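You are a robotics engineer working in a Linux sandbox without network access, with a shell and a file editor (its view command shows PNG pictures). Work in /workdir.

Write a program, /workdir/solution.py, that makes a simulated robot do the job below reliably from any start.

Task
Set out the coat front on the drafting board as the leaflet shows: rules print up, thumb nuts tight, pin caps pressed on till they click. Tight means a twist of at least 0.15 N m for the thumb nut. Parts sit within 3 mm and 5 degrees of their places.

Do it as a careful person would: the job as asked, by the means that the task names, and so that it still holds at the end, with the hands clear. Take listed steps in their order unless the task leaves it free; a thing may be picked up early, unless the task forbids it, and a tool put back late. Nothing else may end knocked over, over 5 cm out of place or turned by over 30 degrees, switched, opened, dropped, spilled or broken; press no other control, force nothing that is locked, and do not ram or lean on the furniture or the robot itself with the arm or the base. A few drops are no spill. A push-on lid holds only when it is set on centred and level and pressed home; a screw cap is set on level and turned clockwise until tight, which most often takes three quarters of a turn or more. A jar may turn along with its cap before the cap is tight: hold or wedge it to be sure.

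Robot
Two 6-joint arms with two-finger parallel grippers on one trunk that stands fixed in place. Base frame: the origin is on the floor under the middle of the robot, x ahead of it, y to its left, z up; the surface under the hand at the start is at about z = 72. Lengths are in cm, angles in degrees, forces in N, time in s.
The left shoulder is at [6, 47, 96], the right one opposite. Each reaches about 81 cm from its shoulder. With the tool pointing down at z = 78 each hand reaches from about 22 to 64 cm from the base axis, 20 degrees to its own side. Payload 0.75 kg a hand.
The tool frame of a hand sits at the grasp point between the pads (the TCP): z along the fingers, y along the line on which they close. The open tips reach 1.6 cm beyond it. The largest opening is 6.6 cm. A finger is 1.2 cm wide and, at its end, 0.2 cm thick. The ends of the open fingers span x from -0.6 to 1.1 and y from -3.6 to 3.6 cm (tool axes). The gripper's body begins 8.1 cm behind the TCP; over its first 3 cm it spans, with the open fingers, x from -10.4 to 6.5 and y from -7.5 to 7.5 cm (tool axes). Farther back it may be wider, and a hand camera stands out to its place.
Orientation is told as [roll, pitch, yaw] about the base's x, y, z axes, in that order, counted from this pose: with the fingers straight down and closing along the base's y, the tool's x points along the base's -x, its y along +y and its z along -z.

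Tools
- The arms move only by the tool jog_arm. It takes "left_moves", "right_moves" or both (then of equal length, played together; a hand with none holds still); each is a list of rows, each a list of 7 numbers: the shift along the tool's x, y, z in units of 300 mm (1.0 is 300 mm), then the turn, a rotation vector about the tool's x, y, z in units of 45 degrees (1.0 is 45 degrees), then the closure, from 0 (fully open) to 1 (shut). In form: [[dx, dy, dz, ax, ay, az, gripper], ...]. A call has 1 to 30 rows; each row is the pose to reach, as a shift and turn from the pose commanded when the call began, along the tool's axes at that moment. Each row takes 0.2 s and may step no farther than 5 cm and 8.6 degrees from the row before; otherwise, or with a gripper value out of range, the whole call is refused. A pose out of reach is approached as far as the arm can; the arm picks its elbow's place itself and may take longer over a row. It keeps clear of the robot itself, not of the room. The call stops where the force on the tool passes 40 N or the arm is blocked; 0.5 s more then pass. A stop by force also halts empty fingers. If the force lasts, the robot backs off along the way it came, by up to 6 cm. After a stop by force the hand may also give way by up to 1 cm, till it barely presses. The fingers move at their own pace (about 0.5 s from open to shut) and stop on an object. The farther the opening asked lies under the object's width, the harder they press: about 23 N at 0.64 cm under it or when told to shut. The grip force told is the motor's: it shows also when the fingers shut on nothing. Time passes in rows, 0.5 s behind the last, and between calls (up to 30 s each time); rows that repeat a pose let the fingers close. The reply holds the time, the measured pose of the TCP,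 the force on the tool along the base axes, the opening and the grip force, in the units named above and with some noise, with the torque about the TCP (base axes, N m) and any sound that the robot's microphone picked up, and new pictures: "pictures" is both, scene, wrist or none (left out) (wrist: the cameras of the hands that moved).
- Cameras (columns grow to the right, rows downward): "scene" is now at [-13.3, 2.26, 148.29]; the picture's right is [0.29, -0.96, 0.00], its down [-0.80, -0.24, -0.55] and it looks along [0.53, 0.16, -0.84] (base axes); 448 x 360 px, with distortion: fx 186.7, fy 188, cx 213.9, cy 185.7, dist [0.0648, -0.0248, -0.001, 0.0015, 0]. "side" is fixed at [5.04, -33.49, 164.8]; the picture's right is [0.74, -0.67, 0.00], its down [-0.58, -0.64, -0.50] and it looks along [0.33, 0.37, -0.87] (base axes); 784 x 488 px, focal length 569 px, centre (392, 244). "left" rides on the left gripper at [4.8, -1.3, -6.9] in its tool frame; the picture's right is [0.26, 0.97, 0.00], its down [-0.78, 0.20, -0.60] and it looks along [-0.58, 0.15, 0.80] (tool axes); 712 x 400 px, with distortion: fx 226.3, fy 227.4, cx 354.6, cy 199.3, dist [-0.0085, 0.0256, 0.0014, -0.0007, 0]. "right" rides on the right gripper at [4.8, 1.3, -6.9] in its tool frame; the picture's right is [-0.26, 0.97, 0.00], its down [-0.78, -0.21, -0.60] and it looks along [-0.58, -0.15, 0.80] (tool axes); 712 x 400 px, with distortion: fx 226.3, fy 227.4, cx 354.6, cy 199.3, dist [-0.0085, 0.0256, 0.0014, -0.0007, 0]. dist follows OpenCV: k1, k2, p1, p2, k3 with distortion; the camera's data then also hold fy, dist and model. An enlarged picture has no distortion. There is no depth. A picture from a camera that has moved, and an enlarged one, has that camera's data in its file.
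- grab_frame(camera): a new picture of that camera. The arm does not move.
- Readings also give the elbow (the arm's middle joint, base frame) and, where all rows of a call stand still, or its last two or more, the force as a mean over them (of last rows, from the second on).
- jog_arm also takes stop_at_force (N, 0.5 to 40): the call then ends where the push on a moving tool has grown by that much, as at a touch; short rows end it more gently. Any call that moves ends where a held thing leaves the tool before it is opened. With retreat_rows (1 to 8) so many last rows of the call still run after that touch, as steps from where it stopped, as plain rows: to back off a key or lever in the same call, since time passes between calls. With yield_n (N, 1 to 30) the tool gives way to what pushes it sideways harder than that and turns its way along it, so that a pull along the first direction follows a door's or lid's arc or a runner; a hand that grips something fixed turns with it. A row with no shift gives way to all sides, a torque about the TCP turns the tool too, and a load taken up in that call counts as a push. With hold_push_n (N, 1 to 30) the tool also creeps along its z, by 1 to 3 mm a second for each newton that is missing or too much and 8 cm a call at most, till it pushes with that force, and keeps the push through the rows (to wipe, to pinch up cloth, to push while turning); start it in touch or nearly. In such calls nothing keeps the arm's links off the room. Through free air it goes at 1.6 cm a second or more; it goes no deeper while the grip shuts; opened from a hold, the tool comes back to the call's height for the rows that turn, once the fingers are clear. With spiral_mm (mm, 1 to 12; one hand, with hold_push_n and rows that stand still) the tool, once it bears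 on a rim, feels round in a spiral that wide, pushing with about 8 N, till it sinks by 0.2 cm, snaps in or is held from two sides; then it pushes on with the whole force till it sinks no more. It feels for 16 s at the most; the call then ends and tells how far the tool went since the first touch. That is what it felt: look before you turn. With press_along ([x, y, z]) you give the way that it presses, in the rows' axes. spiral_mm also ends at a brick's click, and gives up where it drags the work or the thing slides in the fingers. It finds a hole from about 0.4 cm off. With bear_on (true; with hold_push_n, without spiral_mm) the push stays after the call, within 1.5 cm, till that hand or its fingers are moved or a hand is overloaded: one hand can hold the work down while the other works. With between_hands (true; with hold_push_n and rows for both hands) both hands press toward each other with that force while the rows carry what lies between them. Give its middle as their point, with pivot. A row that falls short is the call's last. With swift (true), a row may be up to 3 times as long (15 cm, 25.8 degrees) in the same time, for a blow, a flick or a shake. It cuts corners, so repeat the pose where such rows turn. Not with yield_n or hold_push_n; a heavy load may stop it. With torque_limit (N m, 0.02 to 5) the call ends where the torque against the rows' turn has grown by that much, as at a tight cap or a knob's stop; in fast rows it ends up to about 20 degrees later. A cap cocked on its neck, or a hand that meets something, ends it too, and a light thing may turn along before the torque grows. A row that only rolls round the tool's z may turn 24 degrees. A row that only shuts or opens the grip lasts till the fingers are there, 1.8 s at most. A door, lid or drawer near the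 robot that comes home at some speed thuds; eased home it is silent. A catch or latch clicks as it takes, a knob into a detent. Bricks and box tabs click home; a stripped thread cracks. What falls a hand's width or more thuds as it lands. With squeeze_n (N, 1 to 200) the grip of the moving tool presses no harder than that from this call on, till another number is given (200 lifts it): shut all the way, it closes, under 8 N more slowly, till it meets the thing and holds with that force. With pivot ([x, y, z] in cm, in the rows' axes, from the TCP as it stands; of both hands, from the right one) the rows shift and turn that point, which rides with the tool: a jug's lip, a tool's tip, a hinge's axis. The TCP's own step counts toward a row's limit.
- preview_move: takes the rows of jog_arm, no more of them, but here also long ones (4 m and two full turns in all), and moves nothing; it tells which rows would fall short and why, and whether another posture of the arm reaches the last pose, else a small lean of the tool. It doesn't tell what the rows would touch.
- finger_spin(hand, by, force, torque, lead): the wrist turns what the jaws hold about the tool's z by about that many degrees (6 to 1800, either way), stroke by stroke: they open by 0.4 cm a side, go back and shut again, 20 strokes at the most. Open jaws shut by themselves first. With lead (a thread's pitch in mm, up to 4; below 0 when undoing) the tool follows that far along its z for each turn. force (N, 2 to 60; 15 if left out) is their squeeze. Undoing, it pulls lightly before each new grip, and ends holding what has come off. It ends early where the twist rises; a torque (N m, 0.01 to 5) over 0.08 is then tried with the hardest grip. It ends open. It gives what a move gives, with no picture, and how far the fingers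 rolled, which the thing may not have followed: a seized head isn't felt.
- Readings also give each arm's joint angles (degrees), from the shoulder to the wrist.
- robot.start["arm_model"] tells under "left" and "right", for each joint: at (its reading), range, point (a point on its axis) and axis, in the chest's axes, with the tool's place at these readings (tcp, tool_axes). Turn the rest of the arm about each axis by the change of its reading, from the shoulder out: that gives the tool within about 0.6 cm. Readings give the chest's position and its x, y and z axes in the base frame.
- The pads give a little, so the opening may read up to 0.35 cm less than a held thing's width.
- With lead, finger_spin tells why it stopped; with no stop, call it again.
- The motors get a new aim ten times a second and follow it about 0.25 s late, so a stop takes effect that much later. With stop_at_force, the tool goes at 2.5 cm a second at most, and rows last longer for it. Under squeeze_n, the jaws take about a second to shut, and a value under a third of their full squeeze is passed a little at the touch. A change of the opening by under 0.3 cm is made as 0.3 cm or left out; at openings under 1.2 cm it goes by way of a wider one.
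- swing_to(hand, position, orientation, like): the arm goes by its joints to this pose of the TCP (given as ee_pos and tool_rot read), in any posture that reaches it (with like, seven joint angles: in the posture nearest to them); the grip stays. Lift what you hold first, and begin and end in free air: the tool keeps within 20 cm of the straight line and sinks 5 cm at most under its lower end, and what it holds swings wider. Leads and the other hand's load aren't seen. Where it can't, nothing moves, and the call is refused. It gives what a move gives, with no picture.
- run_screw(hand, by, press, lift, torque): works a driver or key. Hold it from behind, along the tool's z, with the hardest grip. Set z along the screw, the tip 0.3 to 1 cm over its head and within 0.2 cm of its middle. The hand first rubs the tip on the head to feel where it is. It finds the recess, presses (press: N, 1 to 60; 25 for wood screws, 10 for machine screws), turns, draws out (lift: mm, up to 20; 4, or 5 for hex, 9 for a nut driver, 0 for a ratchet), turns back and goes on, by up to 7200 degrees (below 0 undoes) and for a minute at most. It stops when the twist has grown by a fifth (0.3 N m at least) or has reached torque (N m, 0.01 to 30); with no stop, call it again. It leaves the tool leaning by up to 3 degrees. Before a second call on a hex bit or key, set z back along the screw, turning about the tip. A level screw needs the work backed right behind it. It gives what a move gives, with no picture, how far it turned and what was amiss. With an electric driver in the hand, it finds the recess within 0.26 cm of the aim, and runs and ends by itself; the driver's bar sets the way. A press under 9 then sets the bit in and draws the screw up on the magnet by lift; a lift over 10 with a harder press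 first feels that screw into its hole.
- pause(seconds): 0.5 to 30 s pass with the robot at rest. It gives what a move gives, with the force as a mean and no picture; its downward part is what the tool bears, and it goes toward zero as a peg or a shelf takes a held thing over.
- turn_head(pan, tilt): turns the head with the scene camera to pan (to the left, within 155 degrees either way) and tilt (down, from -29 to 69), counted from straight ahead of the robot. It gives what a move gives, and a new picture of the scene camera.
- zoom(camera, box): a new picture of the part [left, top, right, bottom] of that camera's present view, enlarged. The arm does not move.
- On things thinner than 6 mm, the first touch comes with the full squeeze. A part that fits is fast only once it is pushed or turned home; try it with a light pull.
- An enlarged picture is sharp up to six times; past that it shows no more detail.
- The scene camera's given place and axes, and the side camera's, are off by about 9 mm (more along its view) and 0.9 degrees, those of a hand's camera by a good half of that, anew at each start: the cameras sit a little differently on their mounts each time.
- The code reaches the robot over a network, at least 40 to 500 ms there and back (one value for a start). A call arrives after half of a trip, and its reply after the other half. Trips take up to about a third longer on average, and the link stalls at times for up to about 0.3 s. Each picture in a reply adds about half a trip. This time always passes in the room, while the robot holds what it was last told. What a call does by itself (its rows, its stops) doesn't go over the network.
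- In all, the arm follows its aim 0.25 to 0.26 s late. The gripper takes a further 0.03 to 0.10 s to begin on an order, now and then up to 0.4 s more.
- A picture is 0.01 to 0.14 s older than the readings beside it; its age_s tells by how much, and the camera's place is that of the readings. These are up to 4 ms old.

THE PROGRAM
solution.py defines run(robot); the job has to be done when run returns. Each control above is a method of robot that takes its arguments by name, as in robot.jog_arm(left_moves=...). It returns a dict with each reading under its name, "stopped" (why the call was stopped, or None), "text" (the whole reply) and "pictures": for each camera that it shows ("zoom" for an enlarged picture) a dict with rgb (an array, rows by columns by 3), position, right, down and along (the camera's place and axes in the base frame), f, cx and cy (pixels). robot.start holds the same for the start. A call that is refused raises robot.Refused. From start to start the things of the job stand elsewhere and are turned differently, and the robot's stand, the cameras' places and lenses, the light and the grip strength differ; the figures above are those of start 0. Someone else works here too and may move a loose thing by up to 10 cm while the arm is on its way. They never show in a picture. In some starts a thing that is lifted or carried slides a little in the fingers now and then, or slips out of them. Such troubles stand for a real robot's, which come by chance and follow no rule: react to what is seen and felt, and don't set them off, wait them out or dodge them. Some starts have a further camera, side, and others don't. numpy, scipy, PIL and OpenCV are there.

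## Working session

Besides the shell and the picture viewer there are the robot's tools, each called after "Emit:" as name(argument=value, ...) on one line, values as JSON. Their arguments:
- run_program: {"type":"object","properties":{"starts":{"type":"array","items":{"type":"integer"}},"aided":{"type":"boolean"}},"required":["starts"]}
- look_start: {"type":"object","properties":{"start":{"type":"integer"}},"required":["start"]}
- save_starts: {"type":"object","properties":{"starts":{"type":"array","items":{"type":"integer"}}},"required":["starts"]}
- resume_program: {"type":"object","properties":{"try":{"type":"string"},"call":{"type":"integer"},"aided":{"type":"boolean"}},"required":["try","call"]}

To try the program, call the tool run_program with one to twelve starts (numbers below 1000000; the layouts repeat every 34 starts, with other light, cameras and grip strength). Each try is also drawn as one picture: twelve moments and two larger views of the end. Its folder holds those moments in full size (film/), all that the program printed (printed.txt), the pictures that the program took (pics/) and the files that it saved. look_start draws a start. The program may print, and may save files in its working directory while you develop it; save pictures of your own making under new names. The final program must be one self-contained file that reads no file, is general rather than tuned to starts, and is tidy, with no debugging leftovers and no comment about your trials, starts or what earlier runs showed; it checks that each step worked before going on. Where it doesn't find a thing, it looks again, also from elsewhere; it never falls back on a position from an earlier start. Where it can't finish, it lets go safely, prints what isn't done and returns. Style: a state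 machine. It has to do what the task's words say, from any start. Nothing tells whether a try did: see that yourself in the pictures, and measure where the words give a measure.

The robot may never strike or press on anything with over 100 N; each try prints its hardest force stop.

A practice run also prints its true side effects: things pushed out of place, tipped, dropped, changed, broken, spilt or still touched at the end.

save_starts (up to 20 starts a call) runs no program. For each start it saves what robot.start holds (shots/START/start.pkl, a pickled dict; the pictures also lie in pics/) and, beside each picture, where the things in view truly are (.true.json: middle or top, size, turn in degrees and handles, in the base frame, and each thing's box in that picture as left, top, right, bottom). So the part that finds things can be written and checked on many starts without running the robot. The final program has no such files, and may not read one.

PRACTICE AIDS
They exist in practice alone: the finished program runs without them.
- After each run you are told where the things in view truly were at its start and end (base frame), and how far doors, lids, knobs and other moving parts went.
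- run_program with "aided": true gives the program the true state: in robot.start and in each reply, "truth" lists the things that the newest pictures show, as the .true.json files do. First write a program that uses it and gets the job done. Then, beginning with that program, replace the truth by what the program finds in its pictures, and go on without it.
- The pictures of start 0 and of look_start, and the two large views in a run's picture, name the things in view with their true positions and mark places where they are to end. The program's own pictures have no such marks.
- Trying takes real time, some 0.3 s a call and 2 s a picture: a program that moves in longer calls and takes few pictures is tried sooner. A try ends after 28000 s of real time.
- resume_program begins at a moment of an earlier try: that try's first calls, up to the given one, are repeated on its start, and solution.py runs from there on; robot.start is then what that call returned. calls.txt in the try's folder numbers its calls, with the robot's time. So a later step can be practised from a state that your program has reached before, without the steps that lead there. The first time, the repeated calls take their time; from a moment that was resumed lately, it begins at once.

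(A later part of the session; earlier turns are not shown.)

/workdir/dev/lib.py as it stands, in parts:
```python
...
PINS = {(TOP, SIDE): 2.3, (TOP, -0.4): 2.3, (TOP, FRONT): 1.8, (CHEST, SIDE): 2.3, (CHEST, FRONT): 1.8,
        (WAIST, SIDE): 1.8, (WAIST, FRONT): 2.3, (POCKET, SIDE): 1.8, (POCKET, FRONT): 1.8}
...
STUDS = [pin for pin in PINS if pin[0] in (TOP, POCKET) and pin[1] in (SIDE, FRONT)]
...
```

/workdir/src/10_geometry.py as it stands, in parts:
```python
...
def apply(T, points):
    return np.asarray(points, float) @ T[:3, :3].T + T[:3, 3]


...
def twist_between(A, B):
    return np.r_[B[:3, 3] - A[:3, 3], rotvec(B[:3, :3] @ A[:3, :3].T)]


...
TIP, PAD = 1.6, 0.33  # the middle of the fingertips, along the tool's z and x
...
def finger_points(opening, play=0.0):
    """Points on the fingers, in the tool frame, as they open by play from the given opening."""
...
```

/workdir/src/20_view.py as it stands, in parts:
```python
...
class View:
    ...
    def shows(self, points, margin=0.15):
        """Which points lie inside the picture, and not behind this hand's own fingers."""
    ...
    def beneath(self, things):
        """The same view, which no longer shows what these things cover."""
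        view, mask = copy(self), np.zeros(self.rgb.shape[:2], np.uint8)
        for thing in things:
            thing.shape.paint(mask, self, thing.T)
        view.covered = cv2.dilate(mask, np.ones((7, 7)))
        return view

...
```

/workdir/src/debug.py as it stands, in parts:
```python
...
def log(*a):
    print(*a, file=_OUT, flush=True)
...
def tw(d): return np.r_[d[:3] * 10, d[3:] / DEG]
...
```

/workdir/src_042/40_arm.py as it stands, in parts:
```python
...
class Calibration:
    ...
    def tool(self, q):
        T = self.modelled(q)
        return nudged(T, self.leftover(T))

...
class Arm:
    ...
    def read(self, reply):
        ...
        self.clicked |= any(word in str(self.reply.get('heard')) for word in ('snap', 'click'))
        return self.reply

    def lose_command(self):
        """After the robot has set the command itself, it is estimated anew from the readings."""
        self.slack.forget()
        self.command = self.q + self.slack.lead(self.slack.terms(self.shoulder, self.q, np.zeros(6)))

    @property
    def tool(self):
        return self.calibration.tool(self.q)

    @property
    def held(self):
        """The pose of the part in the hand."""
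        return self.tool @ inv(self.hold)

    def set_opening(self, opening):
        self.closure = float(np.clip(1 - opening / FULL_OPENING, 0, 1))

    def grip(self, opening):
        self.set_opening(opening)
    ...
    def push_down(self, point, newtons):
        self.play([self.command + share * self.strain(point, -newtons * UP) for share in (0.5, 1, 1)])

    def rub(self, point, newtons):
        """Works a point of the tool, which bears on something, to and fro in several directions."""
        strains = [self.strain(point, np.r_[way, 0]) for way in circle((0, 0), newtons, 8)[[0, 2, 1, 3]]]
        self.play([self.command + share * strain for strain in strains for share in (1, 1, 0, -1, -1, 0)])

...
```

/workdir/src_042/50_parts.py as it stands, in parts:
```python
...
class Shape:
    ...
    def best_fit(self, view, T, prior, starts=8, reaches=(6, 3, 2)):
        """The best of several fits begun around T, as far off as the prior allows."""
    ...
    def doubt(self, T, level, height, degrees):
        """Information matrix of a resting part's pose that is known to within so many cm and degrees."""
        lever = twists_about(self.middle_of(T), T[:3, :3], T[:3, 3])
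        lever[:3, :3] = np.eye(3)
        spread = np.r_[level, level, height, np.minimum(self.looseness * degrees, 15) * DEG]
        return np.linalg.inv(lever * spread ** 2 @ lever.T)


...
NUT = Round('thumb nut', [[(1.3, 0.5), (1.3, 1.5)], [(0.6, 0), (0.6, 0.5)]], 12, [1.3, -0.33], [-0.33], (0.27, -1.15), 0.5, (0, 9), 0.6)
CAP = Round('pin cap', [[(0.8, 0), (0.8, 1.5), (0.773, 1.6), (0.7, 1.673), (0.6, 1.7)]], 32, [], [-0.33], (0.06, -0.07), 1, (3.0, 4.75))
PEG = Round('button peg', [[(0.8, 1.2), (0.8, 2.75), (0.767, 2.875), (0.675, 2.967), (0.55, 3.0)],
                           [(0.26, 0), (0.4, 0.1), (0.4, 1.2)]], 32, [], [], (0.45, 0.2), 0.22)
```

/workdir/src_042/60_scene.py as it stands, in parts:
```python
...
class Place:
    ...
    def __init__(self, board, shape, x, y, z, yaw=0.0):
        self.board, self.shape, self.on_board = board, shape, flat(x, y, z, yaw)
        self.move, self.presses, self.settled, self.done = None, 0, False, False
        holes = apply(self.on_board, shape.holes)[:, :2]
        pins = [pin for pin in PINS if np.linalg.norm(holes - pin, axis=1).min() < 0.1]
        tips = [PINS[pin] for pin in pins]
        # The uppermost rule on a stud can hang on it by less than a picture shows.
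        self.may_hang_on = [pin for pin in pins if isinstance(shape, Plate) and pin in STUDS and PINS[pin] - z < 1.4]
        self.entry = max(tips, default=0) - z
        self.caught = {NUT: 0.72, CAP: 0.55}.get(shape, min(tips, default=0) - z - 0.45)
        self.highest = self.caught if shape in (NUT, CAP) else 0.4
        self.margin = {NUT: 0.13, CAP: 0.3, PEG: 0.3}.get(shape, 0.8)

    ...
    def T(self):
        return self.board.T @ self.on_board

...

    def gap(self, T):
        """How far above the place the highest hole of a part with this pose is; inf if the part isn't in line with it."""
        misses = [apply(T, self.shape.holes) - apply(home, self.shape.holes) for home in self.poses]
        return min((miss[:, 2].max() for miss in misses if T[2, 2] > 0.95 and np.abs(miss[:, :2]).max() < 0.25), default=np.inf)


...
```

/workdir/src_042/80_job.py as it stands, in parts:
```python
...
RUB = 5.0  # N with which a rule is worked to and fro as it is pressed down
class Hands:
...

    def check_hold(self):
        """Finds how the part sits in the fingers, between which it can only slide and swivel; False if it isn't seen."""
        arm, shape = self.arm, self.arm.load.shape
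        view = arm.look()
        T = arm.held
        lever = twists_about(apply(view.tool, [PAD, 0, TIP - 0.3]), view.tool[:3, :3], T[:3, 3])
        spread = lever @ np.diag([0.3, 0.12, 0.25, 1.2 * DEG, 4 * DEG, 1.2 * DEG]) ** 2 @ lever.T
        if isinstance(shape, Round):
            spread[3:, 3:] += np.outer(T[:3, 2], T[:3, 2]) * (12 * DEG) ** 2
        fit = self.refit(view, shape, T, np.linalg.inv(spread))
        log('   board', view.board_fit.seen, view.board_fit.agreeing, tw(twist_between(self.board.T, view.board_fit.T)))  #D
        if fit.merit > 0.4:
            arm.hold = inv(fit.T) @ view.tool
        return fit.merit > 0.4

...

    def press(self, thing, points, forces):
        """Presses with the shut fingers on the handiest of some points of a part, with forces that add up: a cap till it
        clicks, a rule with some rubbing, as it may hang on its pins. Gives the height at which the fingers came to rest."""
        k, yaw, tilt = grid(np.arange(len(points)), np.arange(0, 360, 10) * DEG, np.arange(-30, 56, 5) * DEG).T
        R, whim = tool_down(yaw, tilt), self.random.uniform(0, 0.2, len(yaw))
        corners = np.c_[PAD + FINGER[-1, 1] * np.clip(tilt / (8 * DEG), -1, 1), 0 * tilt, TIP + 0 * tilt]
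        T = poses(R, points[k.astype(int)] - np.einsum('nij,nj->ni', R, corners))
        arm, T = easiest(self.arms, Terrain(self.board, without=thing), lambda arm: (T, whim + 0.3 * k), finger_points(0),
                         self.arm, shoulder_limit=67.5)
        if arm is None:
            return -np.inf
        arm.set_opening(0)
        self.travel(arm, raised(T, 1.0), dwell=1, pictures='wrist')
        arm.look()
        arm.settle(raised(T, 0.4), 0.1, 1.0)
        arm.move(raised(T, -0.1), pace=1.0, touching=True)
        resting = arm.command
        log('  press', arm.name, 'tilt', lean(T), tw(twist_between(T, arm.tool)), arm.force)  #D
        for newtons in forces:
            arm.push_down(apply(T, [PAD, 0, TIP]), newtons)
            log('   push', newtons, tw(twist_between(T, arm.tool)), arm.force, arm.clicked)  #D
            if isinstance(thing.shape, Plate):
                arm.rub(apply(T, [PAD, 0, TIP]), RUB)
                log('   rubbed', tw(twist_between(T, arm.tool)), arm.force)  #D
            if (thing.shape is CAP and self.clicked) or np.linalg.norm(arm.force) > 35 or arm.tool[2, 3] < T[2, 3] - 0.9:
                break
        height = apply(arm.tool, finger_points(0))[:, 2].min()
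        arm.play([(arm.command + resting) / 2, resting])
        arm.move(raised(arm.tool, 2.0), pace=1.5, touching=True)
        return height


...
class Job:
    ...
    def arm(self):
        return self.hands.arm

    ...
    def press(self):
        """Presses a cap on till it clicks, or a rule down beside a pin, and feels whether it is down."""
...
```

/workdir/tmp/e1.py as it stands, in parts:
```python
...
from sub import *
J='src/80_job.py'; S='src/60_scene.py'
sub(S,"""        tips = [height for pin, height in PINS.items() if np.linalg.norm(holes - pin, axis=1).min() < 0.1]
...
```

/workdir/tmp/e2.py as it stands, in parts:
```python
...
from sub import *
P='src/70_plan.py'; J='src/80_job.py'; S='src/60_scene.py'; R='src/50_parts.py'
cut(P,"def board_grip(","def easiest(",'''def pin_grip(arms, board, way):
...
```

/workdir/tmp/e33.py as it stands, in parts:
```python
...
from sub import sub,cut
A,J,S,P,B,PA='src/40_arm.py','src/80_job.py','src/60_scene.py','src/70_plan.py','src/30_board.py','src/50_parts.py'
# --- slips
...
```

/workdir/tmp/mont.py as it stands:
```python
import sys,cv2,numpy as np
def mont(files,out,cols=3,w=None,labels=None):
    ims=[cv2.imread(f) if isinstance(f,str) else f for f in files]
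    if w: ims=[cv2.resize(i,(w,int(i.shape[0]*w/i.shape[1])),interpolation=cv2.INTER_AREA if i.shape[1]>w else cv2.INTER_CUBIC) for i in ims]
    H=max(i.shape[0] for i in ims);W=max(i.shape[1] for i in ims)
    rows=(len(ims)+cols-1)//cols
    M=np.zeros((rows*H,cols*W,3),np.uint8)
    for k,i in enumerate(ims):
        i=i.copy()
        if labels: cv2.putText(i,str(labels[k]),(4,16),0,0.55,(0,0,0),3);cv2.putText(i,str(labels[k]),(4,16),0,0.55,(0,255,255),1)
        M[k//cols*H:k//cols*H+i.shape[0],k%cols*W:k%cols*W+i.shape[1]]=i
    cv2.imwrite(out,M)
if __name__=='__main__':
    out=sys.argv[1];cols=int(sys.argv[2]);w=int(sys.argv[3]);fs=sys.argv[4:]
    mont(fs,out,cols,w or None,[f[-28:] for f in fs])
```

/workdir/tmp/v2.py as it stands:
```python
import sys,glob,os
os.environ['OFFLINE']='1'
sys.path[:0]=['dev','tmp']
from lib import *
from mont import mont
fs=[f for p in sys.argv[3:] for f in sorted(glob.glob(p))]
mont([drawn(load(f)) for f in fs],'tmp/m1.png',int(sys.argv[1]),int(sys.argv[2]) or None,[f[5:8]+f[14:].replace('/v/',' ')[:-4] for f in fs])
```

```bash
cd /workdir && for r in runs/0{3[0-9],42}_start*; do awk -v r=${r#runs/} '/^    z /{z2=z1; z1=z; z=$0} /INSERT button peg/{i=$0; zz=z} /^CHECK button peg/{print r, substr(i,20,50), "|", substr(zz,5,70), "|", substr($0,17,40)}' $r/out.txt; done | cut -c1-190
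```

```text
031_start0  0 True off 0.07 height -0.11 of 1.20 [-0.11] | z -0.10 [ 0.46 -0.62  0.78] off 0.78 [-1.3  2.4  3.7]  |  0.94 [-0.63 -0.25 -0.06]
031_start3  0 True off 0.06 height -0.03 of 1.20 [-0.03] | z -0.10 [ 0.6  -0.21  0.85] off 0.63 [ 0.2 -0.7  5.1]  |  0.91 [ 0.57 -0.13  0.16]
031_start3  0 True off 0.03 height 0.23 of 1.20 [0.23] | z -0.10 [ 1.23 -1.52  2.97] off 1.95 [-0.4 -1.4 11.4]  |  0.80 [-0.28  0.41  2.71]
031_start7  0 True off 0.12 height -0.07 of 1.20 [-0.07] | z -0.10 [ 0.99 -0.33  0.5 ] off 1.04 [ 1.8 -2.8  8.8]  |  0.83 [ 0.74 -0.44  0.06]
031_start7  0 True off 0.15 height -0.07 of 1.20 [-0.07] | z -0.10 [ 0.32 -1.05  0.26] off 1.09 [-5.6  5.5  8.8]  |  0.86 [ 0.28 -0.6   0.13]
032_start1  0 True off 0.14 height -0.10 of 0.75 [-0.1] | z -0.10 [0.96 0.27 0.36] off 0.99 [-6.   9.5  5.1]  |  0.85 [ 0.96  0.02 -0.46]
032_start1  1 True off 0.09 height -0.03 of 0.75 [-0.03] | z -0.10 [0.72 0.08 0.78] off 0.73 [0.6 1.1 4.8]  |  0.85 [ 0.92 -0.55 -0.01]
032_start10  0 True off 0.13 height -0.06 of 0.75 [-0.06] | z -0.10 [-0.37 -0.5   0.28] off 0.62 [-5.7  3.9  6.6]  |  0.91 [ 1.   -0.54  0.04]
032_start10  0 True off 0.05 height 0.01 of 0.75 [0.01] | z -0.10 [ 0.15 -0.59  0.59] off 0.61 [ 1.6 -0.6  6.5]  |  0.91 [ 0.01 -0.62  0.34]
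032_start11  0 True off 0.05 height -0.09 of 0.75 [-0.09] | z -0.10 [-0.24  0.17  0.04] off 0.29 [-4.9  1.6  4. ]  |  0.91 [ 0.59 -0.14 -1.41]
032_start11  0 True off 0.29 height 0.05 of 0.75 [0.05] | z -0.10 [-0.41 -0.26  1.03] off 0.49 [1.5 0.7 5.2]  |  0.77 [ 0.43 -1.11 -0.54]
032_start14  0 True off 0.05 height -0.11 of 0.75 [-0.11] | z -0.10 [ 0.1  -0.26  0.71] off 0.28 [-4.1  6.6  4.7]  |  0.90 [ 0.54 -0.13  0.04]
032_start14  0 True off 0.06 height -0.06 of 0.75 [-0.06] | z -0.10 [ 0.38 -0.49  0.7 ] off 0.62 [-13.7 -28.9  11.4]  |  0.91 [0.84 0.8  0.32]
032_start19  0 True off 0.10 height -0.06 of 0.75 [-0.06] | z -0.10 [ 0.84 -0.97  0.98] off 1.28 [-1.7  3.8  3.3]  |  0.91 [ 0.74 -0.77  0.3 ]
032_start19  1 True off 0.03 height -0.01 of 0.75 [-0.01] | z -0.10 [0.6  0.66 0.85] off 0.89 [ -4.6 -12.2   6.1]  |  0.88 [ 0.81 -1.31  1.81]
032_start2  0 True off 0.21 height -0.02 of 0.75 [-0.02] | z -0.10 [0.47 0.21 0.94] off 0.52 [-6.  -4.3  4.8]  |  0.86 [ 0.71  0.97 -0.56]
032_start2  0 True off 0.13 height 0.03 of 0.75 [0.03] | z -0.10 [0.01 1.21 1.42] off 1.21 [-1.7 -5.9  5.8]  |  0.90 [-0.1   0.21 -0.29]
032_start21  0 True off 0.01 height 0.02 of 0.75 [0.02] | z -0.10 [0.06 0.2  0.54] off 0.21 [-5.5  6.7  7.6]  |  0.91 [ 0.51 -0.23 -0.53]
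032_start21  0 True off 0.08 height -0.08 of 0.75 [-0.08] | z -0.10 [-0.19  0.67  0.08] off 0.70 [ 0.  -2.7  5.2]  |  0.91 [-0.14  0.99  0.27]
032_start3  0 True off 0.07 height -0.23 of 0.75 [-0.23] | z -0.10 [ 0.66 -0.14  0.46] off 0.68 [ 0.6 -1.2  5.3]  |  0.94 [ 0.62  0.04 -0.3 ]
032_start3  0 True off 0.14 height -0.05 of 0.75 [-0.05] | z -0.10 [ 0.49 -0.58  0.87] off 0.76 [-5.2  8.9  7.6]  |  0.90 [ 0.95 -0.73 -0.26]
032_start33  0 True off 0.19 height -0.10 of 0.75 [-0.1] | z -0.10 [ 0.74 -0.59  0.26] off 0.95 [ 0.9 -0.9  6.3]  |  0.93 [ 0.75 -0.62 -0.1 ]
032_start33  0 True off 0.04 height -0.05 of 0.75 [-0.05] | z -0.10 [-0.08  0.08  0.68] off 0.12 [ 1.9 -1.   6.1]  |  0.91 [ 0.69 -0.65  0.16]
037_start39  0 True shift 0 off 0.07 height -0.01 of 0.75 [-0. | z -0.10 [0.23 0.11 0.56] off 0.25 [-13.2   6.1   5.6]  |  0.94 [ 0.03 -0.49  0.4 ]
037_start39  0 True shift 0 off 0.07 height -0.04 of 0.75 [-0. | z -0.10 [ 0.07 -0.99  1.25] off 1.00 [-1.4  2.6  5. ]  |  0.93 [-0.15 -0.71  1.41]
037_start43  0 True shift 0 off 0.05 height -0.01 of 0.75 [-0. | z -0.10 [-0.02 -0.46  0.1 ] off 0.46 [-1.8  0.5  4.1]  |  0.89 [ 1.42 -0.38 -1.06]
037_start43  0 True shift 0 off 0.04 height 0.13 of 0.75 [0.13 | z -0.10 [ 0.34 -0.23  2.41] off 0.41 [2.6 4.  3.1]  |  0.86 [ 0.44 -0.31 -0.07]
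037_start46  0 True shift 0 off 0.07 height -0.02 of 0.75 [-0. | z -0.10 [ 0.31 -0.35  1.06] off 0.47 [-10.7 -12.6   5.9]  |  0.90 [-0.7  -0.7  -0.32]
037_start46  1 True shift 0 off 0.13 height -0.04 of 0.75 [-0. | z -0.10 [0.54 0.97 1.12] off 1.11 [1.7 0.7 4.6]  |  0.75 [0.53 1.17 0.56]
037_start54  1 True shift 0 off 0.08 height -0.09 of 0.75 [-0. | z -0.10 [-0.28 -0.45  0.56] off 0.53 [ -7.5 -21.2   3.7]  |  0.90 [ 0.03 -0.06 -1.  ]
037_start54  0 True shift 0 off 0.07 height -0.24 of 0.75 [-0. | z -0.10 [-0.19  0.43  0.54] off 0.47 [-2.5  1.3  6.3]  |  0.88 [-0.14  0.27  0.1 ]
037_start59  0 True shift 0 off 0.14 height -0.02 of 0.75 [-0. | z -0.10 [-0.21  0.38  0.92] off 0.43 [ -5.6 -10.6   3.7]  |  0.88 [-0.42  0.21  0.62]
037_start59  0 True shift 0 off 0.07 height -0.12 of 0.75 [-0. | z -0.10 [-0.41 -0.34  1.35] off 0.53 [-5.7 -9.9  3.8]  |  0.86 [0.43 1.02 0.7 ]
037_start61  0 True shift 0 off 0.06 height -0.00 of 0.75 [-0. | z -0.10 [0.06 0.3  0.48] off 0.31 [0.6 0.7 6.3]  |  0.94 [-0.09 -0.12  0.62]
037_start61  0 True shift 0 off 0.09 height 0.01 of 0.75 [0.01 | z -0.10 [-0.11 -0.93  1.14] off 0.93 [-3.1  4.1  6.6]  |  0.82 [ 0.5  -0.46 -0.12]
037_start63  0 True shift 0 off 0.14 height -0.02 of 0.75 [-0. | z -0.10 [ 0.27 -0.01  2.7 ] off 0.27 [0.3 1.8 3.2]  |  0.86 [ 0.16  0.69 -0.93]
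037_start63  0 True shift 0 off 0.05 height -0.03 of 0.75 [-0. | z -0.10 [0.18 0.48 0.06] off 0.51 [ 7.5 -4.7  4.2]  |  0.76 [ 0.87 -0.24 -0.38]
037_start66  0 True shift 0 off 0.11 height 0.20 of 0.75 [0.2] | z -0.10 [ 0.   -1.2   2.72] off 1.20 [-13.6  11.3   3.6]  |  0.90 [ 0.15 -0.28 -0.07]
037_start66  0 True shift 0 off 0.05 height -0.07 of 0.75 [-0. | z -0.10 [-0.4  -0.29  0.32] off 0.49 [ 3.5 -4.3  8.6]  |  0.93 [ 0.08 -0.14 -0.06]
042_start40  0 True shift 0 off 0.07 height -0.01 of 0.75 [-0. | z -0.10 [ 0.58 -0.3   1.41] off 0.65 [-0.5 -0.8  8.9]  |  0.90 [ 0.79  0.   -0.54]
042_start40  0 True shift 0 off 0.03 height -0.06 of 0.75 [-0. | z -0.10 [-0.34 -0.04  0.88] off 0.35 [-6.7  6.   9.8]  |  0.88 [-0.37  0.44  0.53]
042_start41  0 True shift 0 off 0.08 height -0.08 of 0.75 [-0. | z -0.10 [ 0.84 -0.34  0.04] off 0.91 [ 1.6 -1.1  6. ]  |  0.93 [ 0.58 -0.61 -0.48]
042_start41  0 True shift 0 off 0.05 height -0.03 of 0.75 [-0. | z -0.10 [0.21 0.11 0.78] off 0.24 [-0.8  2.1 11.3]  |  0.86 [ 0.29  0.51 -0.52]
042_start49  0 True shift 0 off 0.02 height -0.24 of 0.75 [-0. | z -0.10 [0.11 0.02 0.57] off 0.11 [-4.3  7.5  5.6]  |  0.91 [ 0.09 -0.17  0.54]
042_start49  0 True shift 0 off 0.03 height -0.20 of 0.75 [-0. | z -0.10 [-0.14 -0.75  0.25] off 0.76 [ 0.3 -0.4  6.3]  |  0.88 [ 0.91 -0.18 -0.75]
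042_start50  0 True shift 0 off 0.16 height -0.15 of 0.75 [-0. | z -0.10 [ 0.57 -0.59 -0.05] off 0.82 [-7.3  5.3  5.3]  |  0.85 [-1.05 -0.11  0.9 ]
042_start50  0 True shift 0 off 0.06 height -0.10 of 0.75 [-0. | z -0.10 [-0.52 -0.39 -0.24] off 0.65 [-8.3  3.2  4.1]  |  0.90 [ 0.4  -0.32 -0.31]
042_start51  0 True shift 0 off 0.12 height 0.69 of 0.75 [0.69 | z 0.50 [ 1.79 -0.14  4.27] off 1.80 [ 1.3  0.3 17.2]  |  0.11 [-0.81 -1.13 -3.61]
042_start56  0 True shift 0 off 0.03 height 0.04 of 0.75 [0.04 | z -0.10 [-0.38  0.51  1.27] off 0.63 [-1.   1.1  7.4]  |  0.93 [0.67 0.07 0.8 ]
042_start56  0 True shift 0 off 0.06 height -0.05 of 0.75 [-0. | z -0.10 [-0.13  0.14  0.95] off 0.19 [-6.3  3.7  5.9]  |  0.91 [ 0.5  -0.22 -0.59]
042_start57  1 True shift 0 off 0.02 height -0.11 of 0.75 [-0. | z -0.10 [ 0.54 -0.96  0.06] off 1.10 [-1.8 -1.8  5.2]  |  0.94 [ 0.55  0.41 -0.44]
042_start57  0 True shift 0 off 0.09 height -0.11 of 0.75 [-0. | z -0.10 [-0.33  0.46  1.02] off 0.57 [-0.2 -0.3  3.9]  |  0.88 [-0.21  0.1   0.41]
042_start68  0 True shift 0 off 0.04 height 0.37 of 0.75 [0.37 | z -0.10 [-0.43  0.93  4.88] off 1.02 [-6.8 -5.1  5. ]  |  0.12 [ 2.02 -2.04  2.59]
042_start68  2 False shift 0 off 0.10 height 0.17 of 0.75 [0.1 | z -0.10 [ 0.31 -0.94  2.62] off 0.99 [-8.1  6.6  4.3]  |  0.74 [-0.37  0.39 -0.44]
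042_start68  0 True shift 0 off 0.01 height 0.09 of 0.75 [0.09 | z -0.10 [ 0.3  -0.11  2.77] off 0.32 [-16.9  14.9   3.5]  |  0.75 [-0.33 -0.19 -0.86]
042_start76  0 True shift 0 off 0.16 height 0.49 of 0.75 [0.49 | z 0.50 [-0.09 -0.26  4.44] off 0.28 [-3.8  2.6  9.9]  |  0.80 [-0.89  0.25 -0.62]
042_start76  2 True shift 0 off 0.08 height 0.04 of 0.75 [0.04 | z -0.10 [-0.07  0.29  2.47] off 0.30 [-12.2 -16.2   5.7]  |  0.09 [-1.94 -2.08 -1.48]
042_start76  0 True shift 0 off 0.03 height -0.01 of 0.75 [-0. | z -0.10 [-0.1   0.47  1.02] off 0.48 [0.2 0.1 4.4]  |  0.87 [ 0.12  0.14 -0.13]
042_start81  0 True shift 0 off 0.09 height 0.00 of 0.75 [0.] | z -0.10 [ 0.99 -0.02  0.74] off 0.99 [ 0.  -2.  11.2]  |  0.91 [ 1.    0.26 -0.17]
042_start81  0 True shift 0 off 0.07 height 0.03 of 0.75 [0.03 | z -0.10 [ 0.6   0.01 -0.02] off 0.60 [-3.8  3.9  3.8]  |  0.93 [0.08 0.15 0.09]
```

```bash
cd /workdir && sed -n '/^69 pocket/,/^CHECK pocket/p' runs/042_start40/out.txt | cut -c1-130; echo; sed -n '/^139 waist/,/^CHECK waist/p' runs/042_start72/out.txt | cut -c1-130; python3 tmp/v2.py 3 640 runs/042_start72/v/013[3-9]_* runs/042_start72/v/014[0-3]_*
```

```text
69 pocket rule refit 0.96 0.77 [ 1.11  0.37 -0.31 -0.17 -0.22  0.17]
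   board 40 34 [ 1.19  0.33 -0.91  0.51  0.17  0.54]
== checkpoint call 338 t 610.4 INSERT 5 pocket rule
70 pocket rule refit 0.90 0.77 [-0.03 -0.27 -0.02 -0.15 -0.06  0.01]
   board 41 39 [ 1.2   0.01 -1.24  0.77  0.15  0.55]
    z 1.50 [ 0.77 -1.22  0.57] off 1.50 [0.7 0.1 2.5] 
    z 1.50 [-0.73  0.78 -0.66] off 1.21 [-0.7  0.1  3. ] 
    z 1.50 [ 1.15 -0.13  0.34] off 1.22 [-1.4  1.5 -4.4] 
    z 1.50 [-0.41 -0.85 -0.29] off 1.09 [ 7.4 -3.7 -5.1] 
    z 1.50 [-0.68 -0.76 -0.3 ] off 1.34 [-8.2  2.6  2.1] 
    z 1.50 [0.99 0.17 0.07] off 1.11 [-0.2 -0.5 -5.9] 
    z 1.50 [ 0.34 -0.27 -0.26] off 0.57 [ 7.9 -3.  -5.4] 
    z 1.20 [-1.38  0.3   0.12] off 1.48 [ 0.6 -0.6  3.9] 
    z 1.20 [-0.12 -0.15 -0.45] off 0.35 [-7.2  3.2  2.6] 
    z 0.90 [0.72 0.35 0.63] off 0.83 [ 0.4 -2.1  3.9] 
    z 0.60 [-0.68  0.87 -0.45] off 1.15 [1.8 0.8 3.6] 
    z 0.30 [-0.7   0.96 -0.57] off 1.32 [-6.2  4.1  3.8] 
    z 0.30 [-0.55 -0.53 -0.92] off 1.09 [-4.6  3.3  2.4] 
    z -0.00 [ 0.06  0.8  -0.3 ] off 0.86 [-5.9  2.5  2.9] 
    z -0.30 [1.14 0.11 1.71] off 1.18 [-5.8  4.4  9. ] 
71 pocket rule refit 0.63 0.73 [-0.95 -0.56  5.54  0.48  1.43 -0.11]
   board 46 39 [ 1.52  0.04 -0.67  0.26 -0.06  0.61]
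  INSERT pocket rule 0 True shift 0 off 0.12 height 0.47 of 0.85 [0.47 0.18]
== CHECK call 358 t 629.0
!! board doubted 397 258 [-0.25 -0.14 -0.12 -0.02 -0.22  0.04]
72 pocket rule refit 0.86 1.00 [ 0.29 -1.16 -1.56 -0.   -0.27  0.27]
CHECK pocket rule 0.86 [ 0.27 -1.46 -1.87  0.3  -0.85 -1.25]

139 waist rule refit 0.96 0.85 [ 0.12  0.31 -0.39 -0.01 -0.07  0.05]
   board 117 93 [-0.11 -0.24  0.37  0.01 -0.07  0.06]
    z 2.00 [-0.55  1.31 -1.75] off 1.49 [ 13.4 -13.5  -5.2] 
    z 2.00 [ 0.23 -1.26  0.54] off 1.32 [ 6.7 -6.5 -5.5] 
    z 2.00 [-1.12  1.01 -1.7 ] off 1.53 [ 17.3 -18.1  -4.2] 
    z 2.00 [-0.85  1.43 -0.75] off 1.69 [-15.3  13.6   2.1] 
    z 2.00 [-0.01 -1.3   0.77] off 1.34 [-9.6 10.9  2.5] 
    z 2.00 [-0.61 -1.15 -1.73] off 1.35 [ 13.5 -13.2  -4.6] 
    z 2.00 [-1.16 -0.37 -1.75] off 1.24 [ 6.4 -7.2 -4.3] 
    z 2.00 [-0.79  0.57 -1.5 ] off 0.99 [ 4.  -4.2 -4.8] 
    z 1.70 [ 1.82 -0.63  3.61] off 1.93 [ 17.  -17.4  -3.8] 
    z 1.40 [ 1.69 -0.59  4.74] off 1.80 [-9.9  9.5  3.7] 
140 waist rule refit 0.96 0.82 [ 0.29  0.24 -0.03 -0.1  -0.05  0.13]
   board 113 91 [ 0.4   0.44 -0.68 -0.33 -0.03 -0.17]
  INSERT waist rule 0 True shift 0 off 0.20 height 1.95 of 0.85 [1.95 1.86]
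141 waist rule refit 0.98 0.88 [ 0.6  -0.32 -0.5   0.11  0.02  0.03]
   board 114 92 [-0.06 -0.08  0.26  0.07 -0.03  0.09]
    z 2.00 [1.32 0.11 0.65] off 1.33 [ 9.6 -8.2 -4.5] 
    z 2.00 [ 1.09 -0.37  1.1 ] off 1.18 [ 14.5 -13.2  -5.2] 
    z 2.00 [ 1.55 -0.84  1.72] off 1.81 [ 14.4 -13.4  -3.9] 
    z 2.00 [0.67 1.   0.74] off 1.32 [-0.3  0.7  2.5] 
    z 2.00 [-0.39  1.36 -0.88] off 1.55 [-9.   9.2  1.9] 
    z 2.00 [-0.66  0.12 -1.01] off 0.69 [10.9 -9.5 -5.1] 
    z 1.70 [ 0.9  -1.35  2.54] off 1.83 [-2.7  3.3  2.9] 
    z 1.70 [ 1.74 -2.44  2.65] off 3.29 [-0.8  0.4  1.6] 
    z 1.40 [-0.22  0.26  1.53] off 0.36 [ 18.  -17.6  -4.1] 
    z 1.10 [-0.11  0.09  3.64] off 0.29 [-12.2  10.3   2.3] 
    z 0.80 [-0.08 -0.06  4.22] off 0.27 [-13.3  12.6   3.1] 
    z 0.50 [0.06 0.6  2.88] off 0.89 [-10.2  10.2   3.8] 
    z 0.20 [0.58 0.43 4.03] off 0.94 [-5.4  4.7  2.4] 
    z -0.10 [0.15 0.13 3.27] off 0.45 [-11.1   9.9   2.6] 
142 waist rule refit 0.82 0.88 [-0.34 -0.14  0.69  0.18 -1.29 -0.28]
   board 103 86 [-0.24 -0.06 -0.33 -0.19 -0.06 -0.09]
  INSERT waist rule 1 True shift 0 off 0.03 height 0.46 of 0.85 [0.46 0.09]
== CHECK call 472 t 836.1
143 waist rule refit 0.95 1.00 [-0.48  0.8  -0.78  0.    0.03  0.04]
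CHECK waist rule 0.95 [-0.48  0.85 -0.82 -0.48  0.76 -0.75]
```

View /workdir/tmp/m1.png

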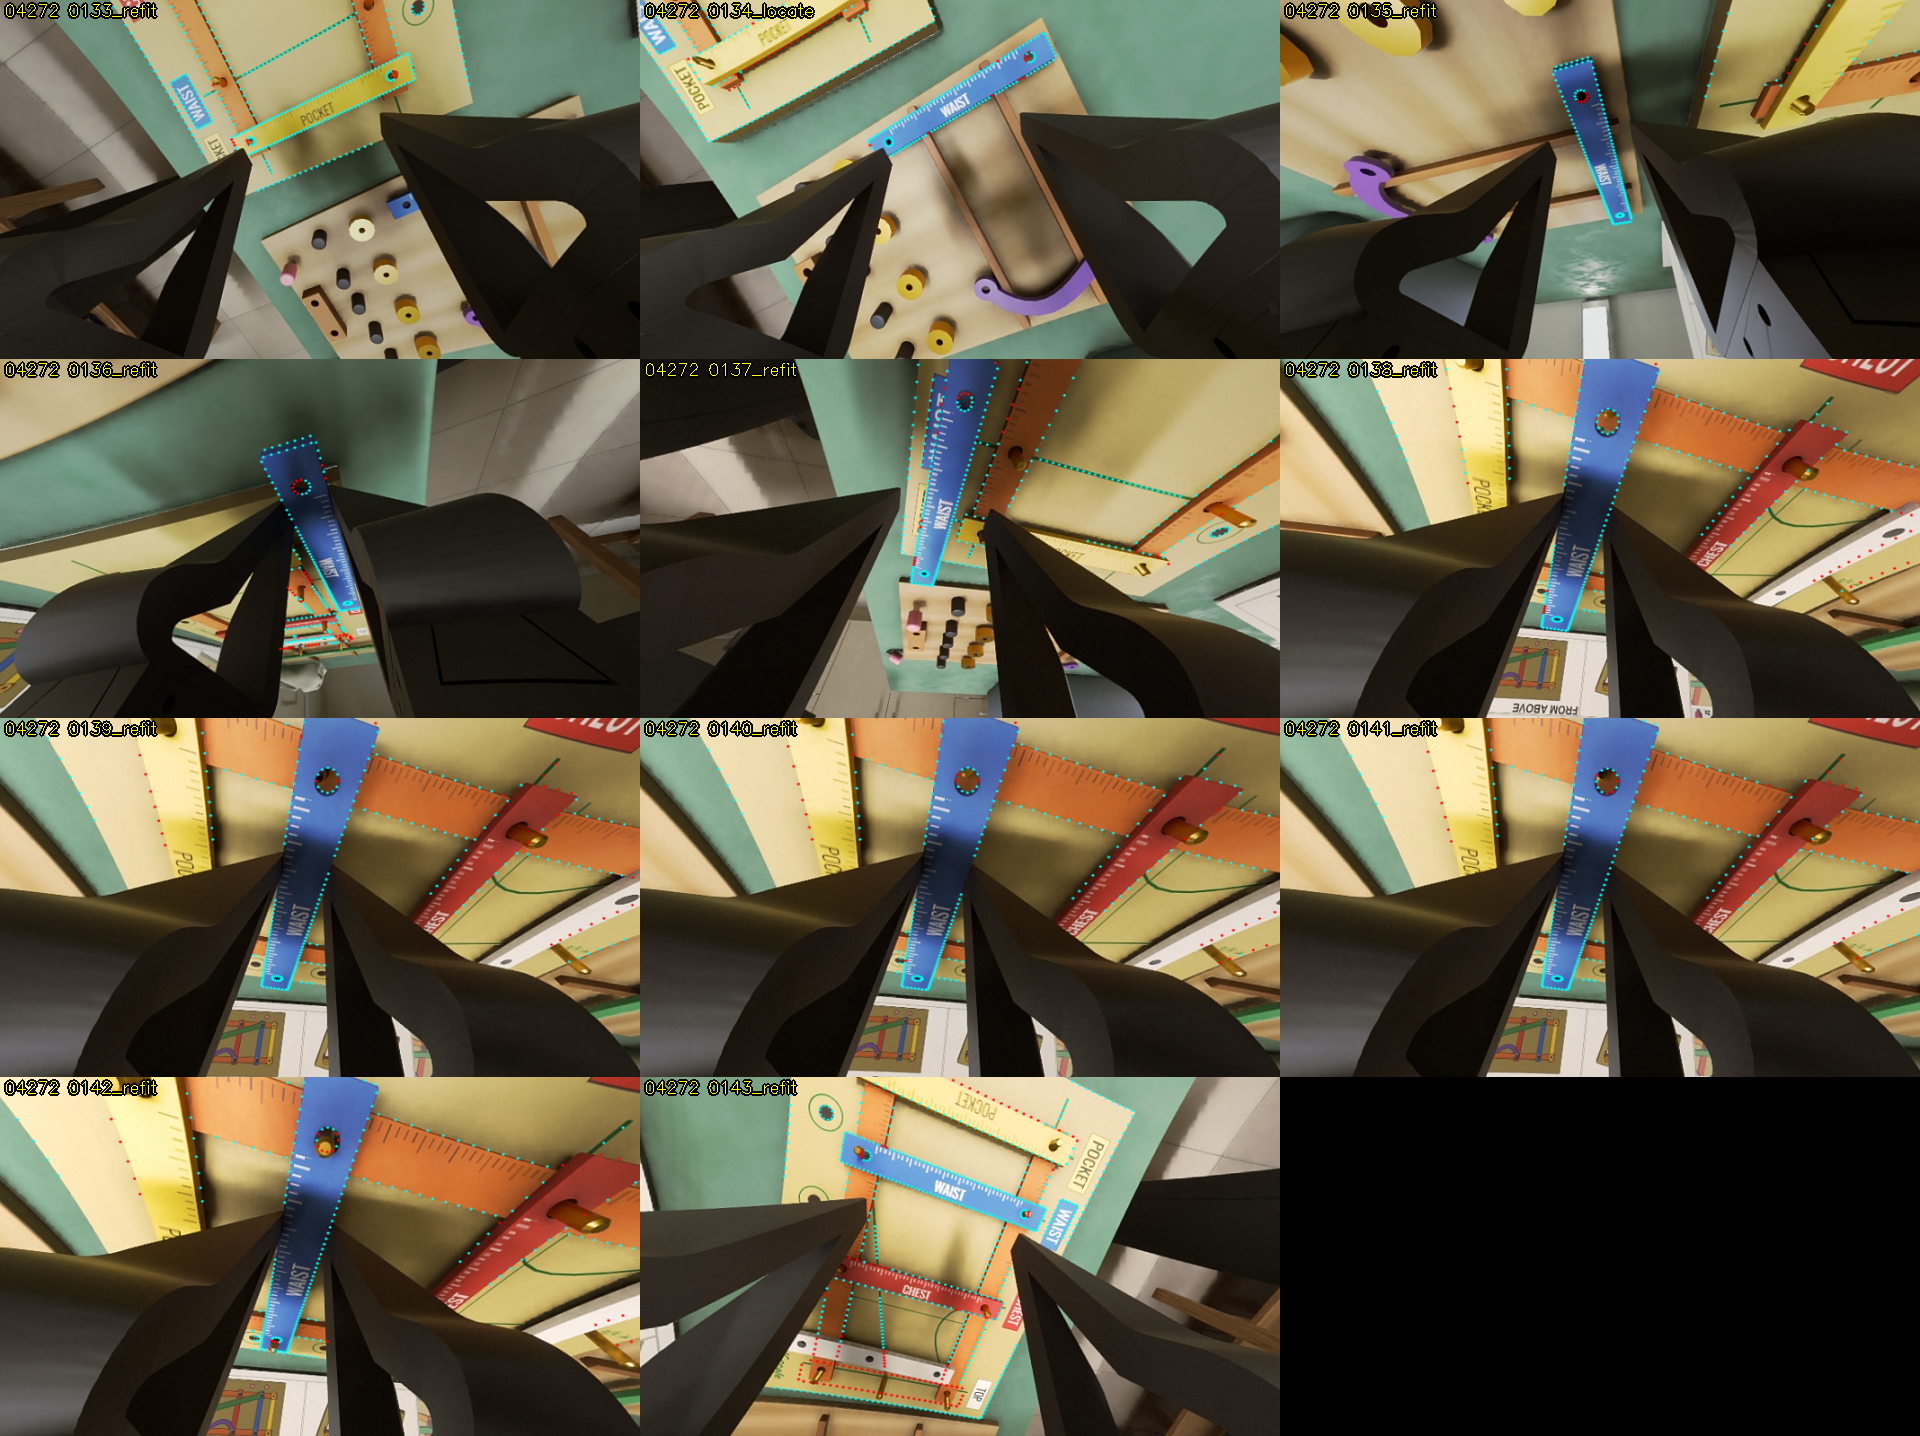

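```bash
cd /workdir && cp -r src src_046 && python3 - <<'EOF'
import re
def sub(path, old, new, count=1):
    s=open(path).read()
    assert s.count(old)>=1, (path, old[:60])
    assert count!=1 or s.count(old)==1, (path,'many',old[:60])
    open(path,'w').write(s.replace(old,new))
S='src/60_scene.py'; J='src/80_job.py'; P='src/70_plan.py'; R='src/50_parts.py'

# ---- places
sub(S,'''        self.move, self.presses, self.settled, self.done = None, 0, False, False
        holes = apply(self.on_board, shape.holes)[:, :2]
        pins = [pin for pin in PINS if np.linalg.norm(holes - pin, axis=1).min() < 0.1]
        tips = [PINS[pin] for pin in pins]
        # The uppermost rule on a stud can hang on it by less than a picture shows.
        self.may_hang_on = [pin for pin in pins if isinstance(shape, Plate) and pin in STUDS and PINS[pin] - z < 1.4]
        self.entry = max(tips, default=0) - z
        self.caught = {NUT: 0.72, CAP: 0.55}.get(shape, min(tips, default=0) - z - 0.45)
''','''        self.move, self.presses, self.may_hang_on = None, 0, []
        self.settled = self.done = self.given_up = False
        holes = apply(self.on_board, shape.holes)[:, :2]
        self.pins = {pin for pin in PINS if np.linalg.norm(holes - pin, axis=1).min() < 0.1}
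        tips = [PINS[pin] for pin in self.pins]
        self.entry = max(tips, default=0) - z
        self.caught = {NUT: 0.72, CAP: 0.55, PEG: 0.22}.get(shape, min(tips, default=0) - z - 0.45)
''')
sub(S,'''    def gap(self, T):
        """How far above''','''    def receive(self, thing, move):
        """Notes that a part has been put here. The uppermost rule on a stud can hang on it by less than a picture shows."""
        thing.place, self.move, self.presses, self.settled = self, move, 0, False
        self.may_hang_on = [pin for pin in STUDS if pin in self.pins and PINS[pin] - self.on_board[2, 3] < 1.4]

    def things_above(self):
        """The placed parts that lie higher, the uppermost first."""
        higher = [thing for thing in self.board.things if thing.place and thing.place.on_board[2, 3] > self.on_board[2, 3] + 0.25]
        return sorted(higher, key=lambda thing: -thing.place.on_board[2, 3])

    def blocker(self):
        """The part that has to come off first for this place's pins to be free, if there is one."""
        return next((thing.place.blocker() or thing for thing in self.things_above() if thing.place.pins & self.pins), None)

    def gap(self, T):
        """How far above''')

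# ---- hands
sub(J,'''    def check_hold(self):
''','''    def bears_out(self, view, thing):
        """Whether a view shows the outline of a placed part where it belongs, or too little of it to tell."""
        shape = thing.shape
        fit = shape.best_fit(view.beneath(thing.place.things_above()), thing.T, shape.doubt(thing.T, 0.1, 0.25, 1), 3, (5, 3, 2))
        outline = fit.agrees[fit.kinds == shape.OUTLINE]
        log('  bears out', shape.name, len(outline), '%.2f' % (outline.mean() if len(outline) else -1), tw(twist_between(thing.T, fit.T)))  #D
        return len(outline) < 30 or outline.mean() >= 0.5

    def check_hold(self):
''')
sub(J,'''    def press(self, thing, points, forces):
        """Presses with the shut fingers on the handiest of some points of a part, with forces that add up: a cap till it
        clicks, a rule with some rubbing, as it may hang on its pins. Gives the height at which the fingers came to rest."""''',
'''    def press(self, thing, points, forces, down_to):
        """Presses with the shut fingers on the handiest of some points of a part, with forces that add up, till a cap clicks
        or the fingers are down to a height, which it gives. A rule that hangs on its pins is rubbed as well."""''')
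sub(J,'''        for newtons in forces:
            arm.push_down(apply(T, [PAD, 0, TIP]), newtons)
            log('   push', newtons, tw(twist_between(T, arm.tool)), arm.force, arm.clicked)  #D
            if isinstance(thing.shape, Plate):
                arm.rub(apply(T, [PAD, 0, TIP]), RUB)
                log('   rubbed', tw(twist_between(T, arm.tool)), arm.force)  #D
            if (thing.shape is CAP and self.clicked) or np.linalg.norm(arm.force) > 35 or arm.tool[2, 3] < T[2, 3] - 0.9:
                break
        height = apply(arm.tool, finger_points(0))[:, 2].min()
''','''        for k, newtons in enumerate(forces):
            if arm.lowest < down_to or (thing.shape is CAP and self.clicked) or (k and np.linalg.norm(arm.force) > 35):
                break
            arm.push_down(apply(T, [PAD, 0, TIP]), newtons)
            log('   push', newtons, tw(twist_between(T, arm.tool)), arm.force, arm.clicked)  #D
            if isinstance(thing.shape, Plate) and k and arm.lowest > down_to:
                arm.rub(apply(T, [PAD, 0, TIP]), RUB)
                log('   rubbed', tw(twist_between(T, arm.tool)), arm.force)  #D
        height = arm.lowest
''')
sub('src/40_arm.py','''    def set_opening(self, opening):''','''    @property
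    def lowest(self):
        """The height of the shut fingers' lowest point."""
        return apply(self.tool, finger_points(0))[:, 2].min()

    def set_opening(self, opening):''')
EOF
grep -n "def press" -A32 src/80_job.py | head -40
```

```text
314:    def press(self, thing, points, forces, down_to):
315-        """Presses with the shut fingers on the handiest of some points of a part, with forces that add up, till a cap clicks
316-        or the fingers are down to a height, which it gives. A rule that hangs on its pins is rubbed as well."""
317-        k, yaw, tilt = grid(np.arange(len(points)), np.arange(0, 360, 10) * DEG, np.arange(-30, 56, 5) * DEG).T
318-        R, whim = tool_down(yaw, tilt), self.random.uniform(0, 0.2, len(yaw))
319-        corners = np.c_[PAD + FINGER[-1, 1] * np.clip(tilt / (8 * DEG), -1, 1), 0 * tilt, TIP + 0 * tilt]
320-        T = poses(R, points[k.astype(int)] - np.einsum('nij,nj->ni', R, corners))
321-        arm, T = easiest(self.arms, Terrain(self.board, without=thing), lambda arm: (T, whim + 0.3 * k), finger_points(0),
322-                         self.arm, shoulder_limit=67.5)
323-        if arm is None:
324-            return -np.inf
325-        arm.set_opening(0)
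326-        self.travel(arm, raised(T, 1.0), dwell=1, pictures='wrist')
327-        arm.look()
328-        arm.settle(raised(T, 0.4), 0.1, 1.0)
329-        arm.move(raised(T, -0.1), pace=1.0, touching=True)
330-        resting = arm.command
331-        log('  press', arm.name, 'tilt', lean(T), tw(twist_between(T, arm.tool)), arm.force)  #D
332-        for k, newtons in enumerate(forces):
333-            if arm.lowest < down_to or (thing.shape is CAP and self.clicked) or (k and np.linalg.norm(arm.force) > 35):
334-                break
335-            arm.push_down(apply(T, [PAD, 0, TIP]), newtons)
336-            log('   push', newtons, tw(twist_between(T, arm.tool)), arm.force, arm.clicked)  #D
337-            if isinstance(thing.shape, Plate) and k and arm.lowest > down_to:
338-                arm.rub(apply(T, [PAD, 0, TIP]), RUB)
339-                log('   rubbed', tw(twist_between(T, arm.tool)), arm.force)  #D
340-        height = arm.lowest
341-        arm.play([(arm.command + resting) / 2, resting])
342-        arm.move(raised(arm.tool, 2.0), pace=1.5, touching=True)
343-        return height
344-
345-
346-# ----------------------------------------------------------------------------
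--
652:    def press(self):
653-        """Presses a cap on till it clicks, or a rule down beside a pin, and feels whether it is down."""
654-        place, thing, shape = self.place, self.thing, self.thing.shape
655-        if shape is CAP:
656-            if not self.hands.clicked:
657-                self.hands.press(thing, apply(place.T, np.array([UP * (CAP.height + 0.1)])), (10, 6, 4, 4, 3, 3, 3, 3, 3, 3))
```

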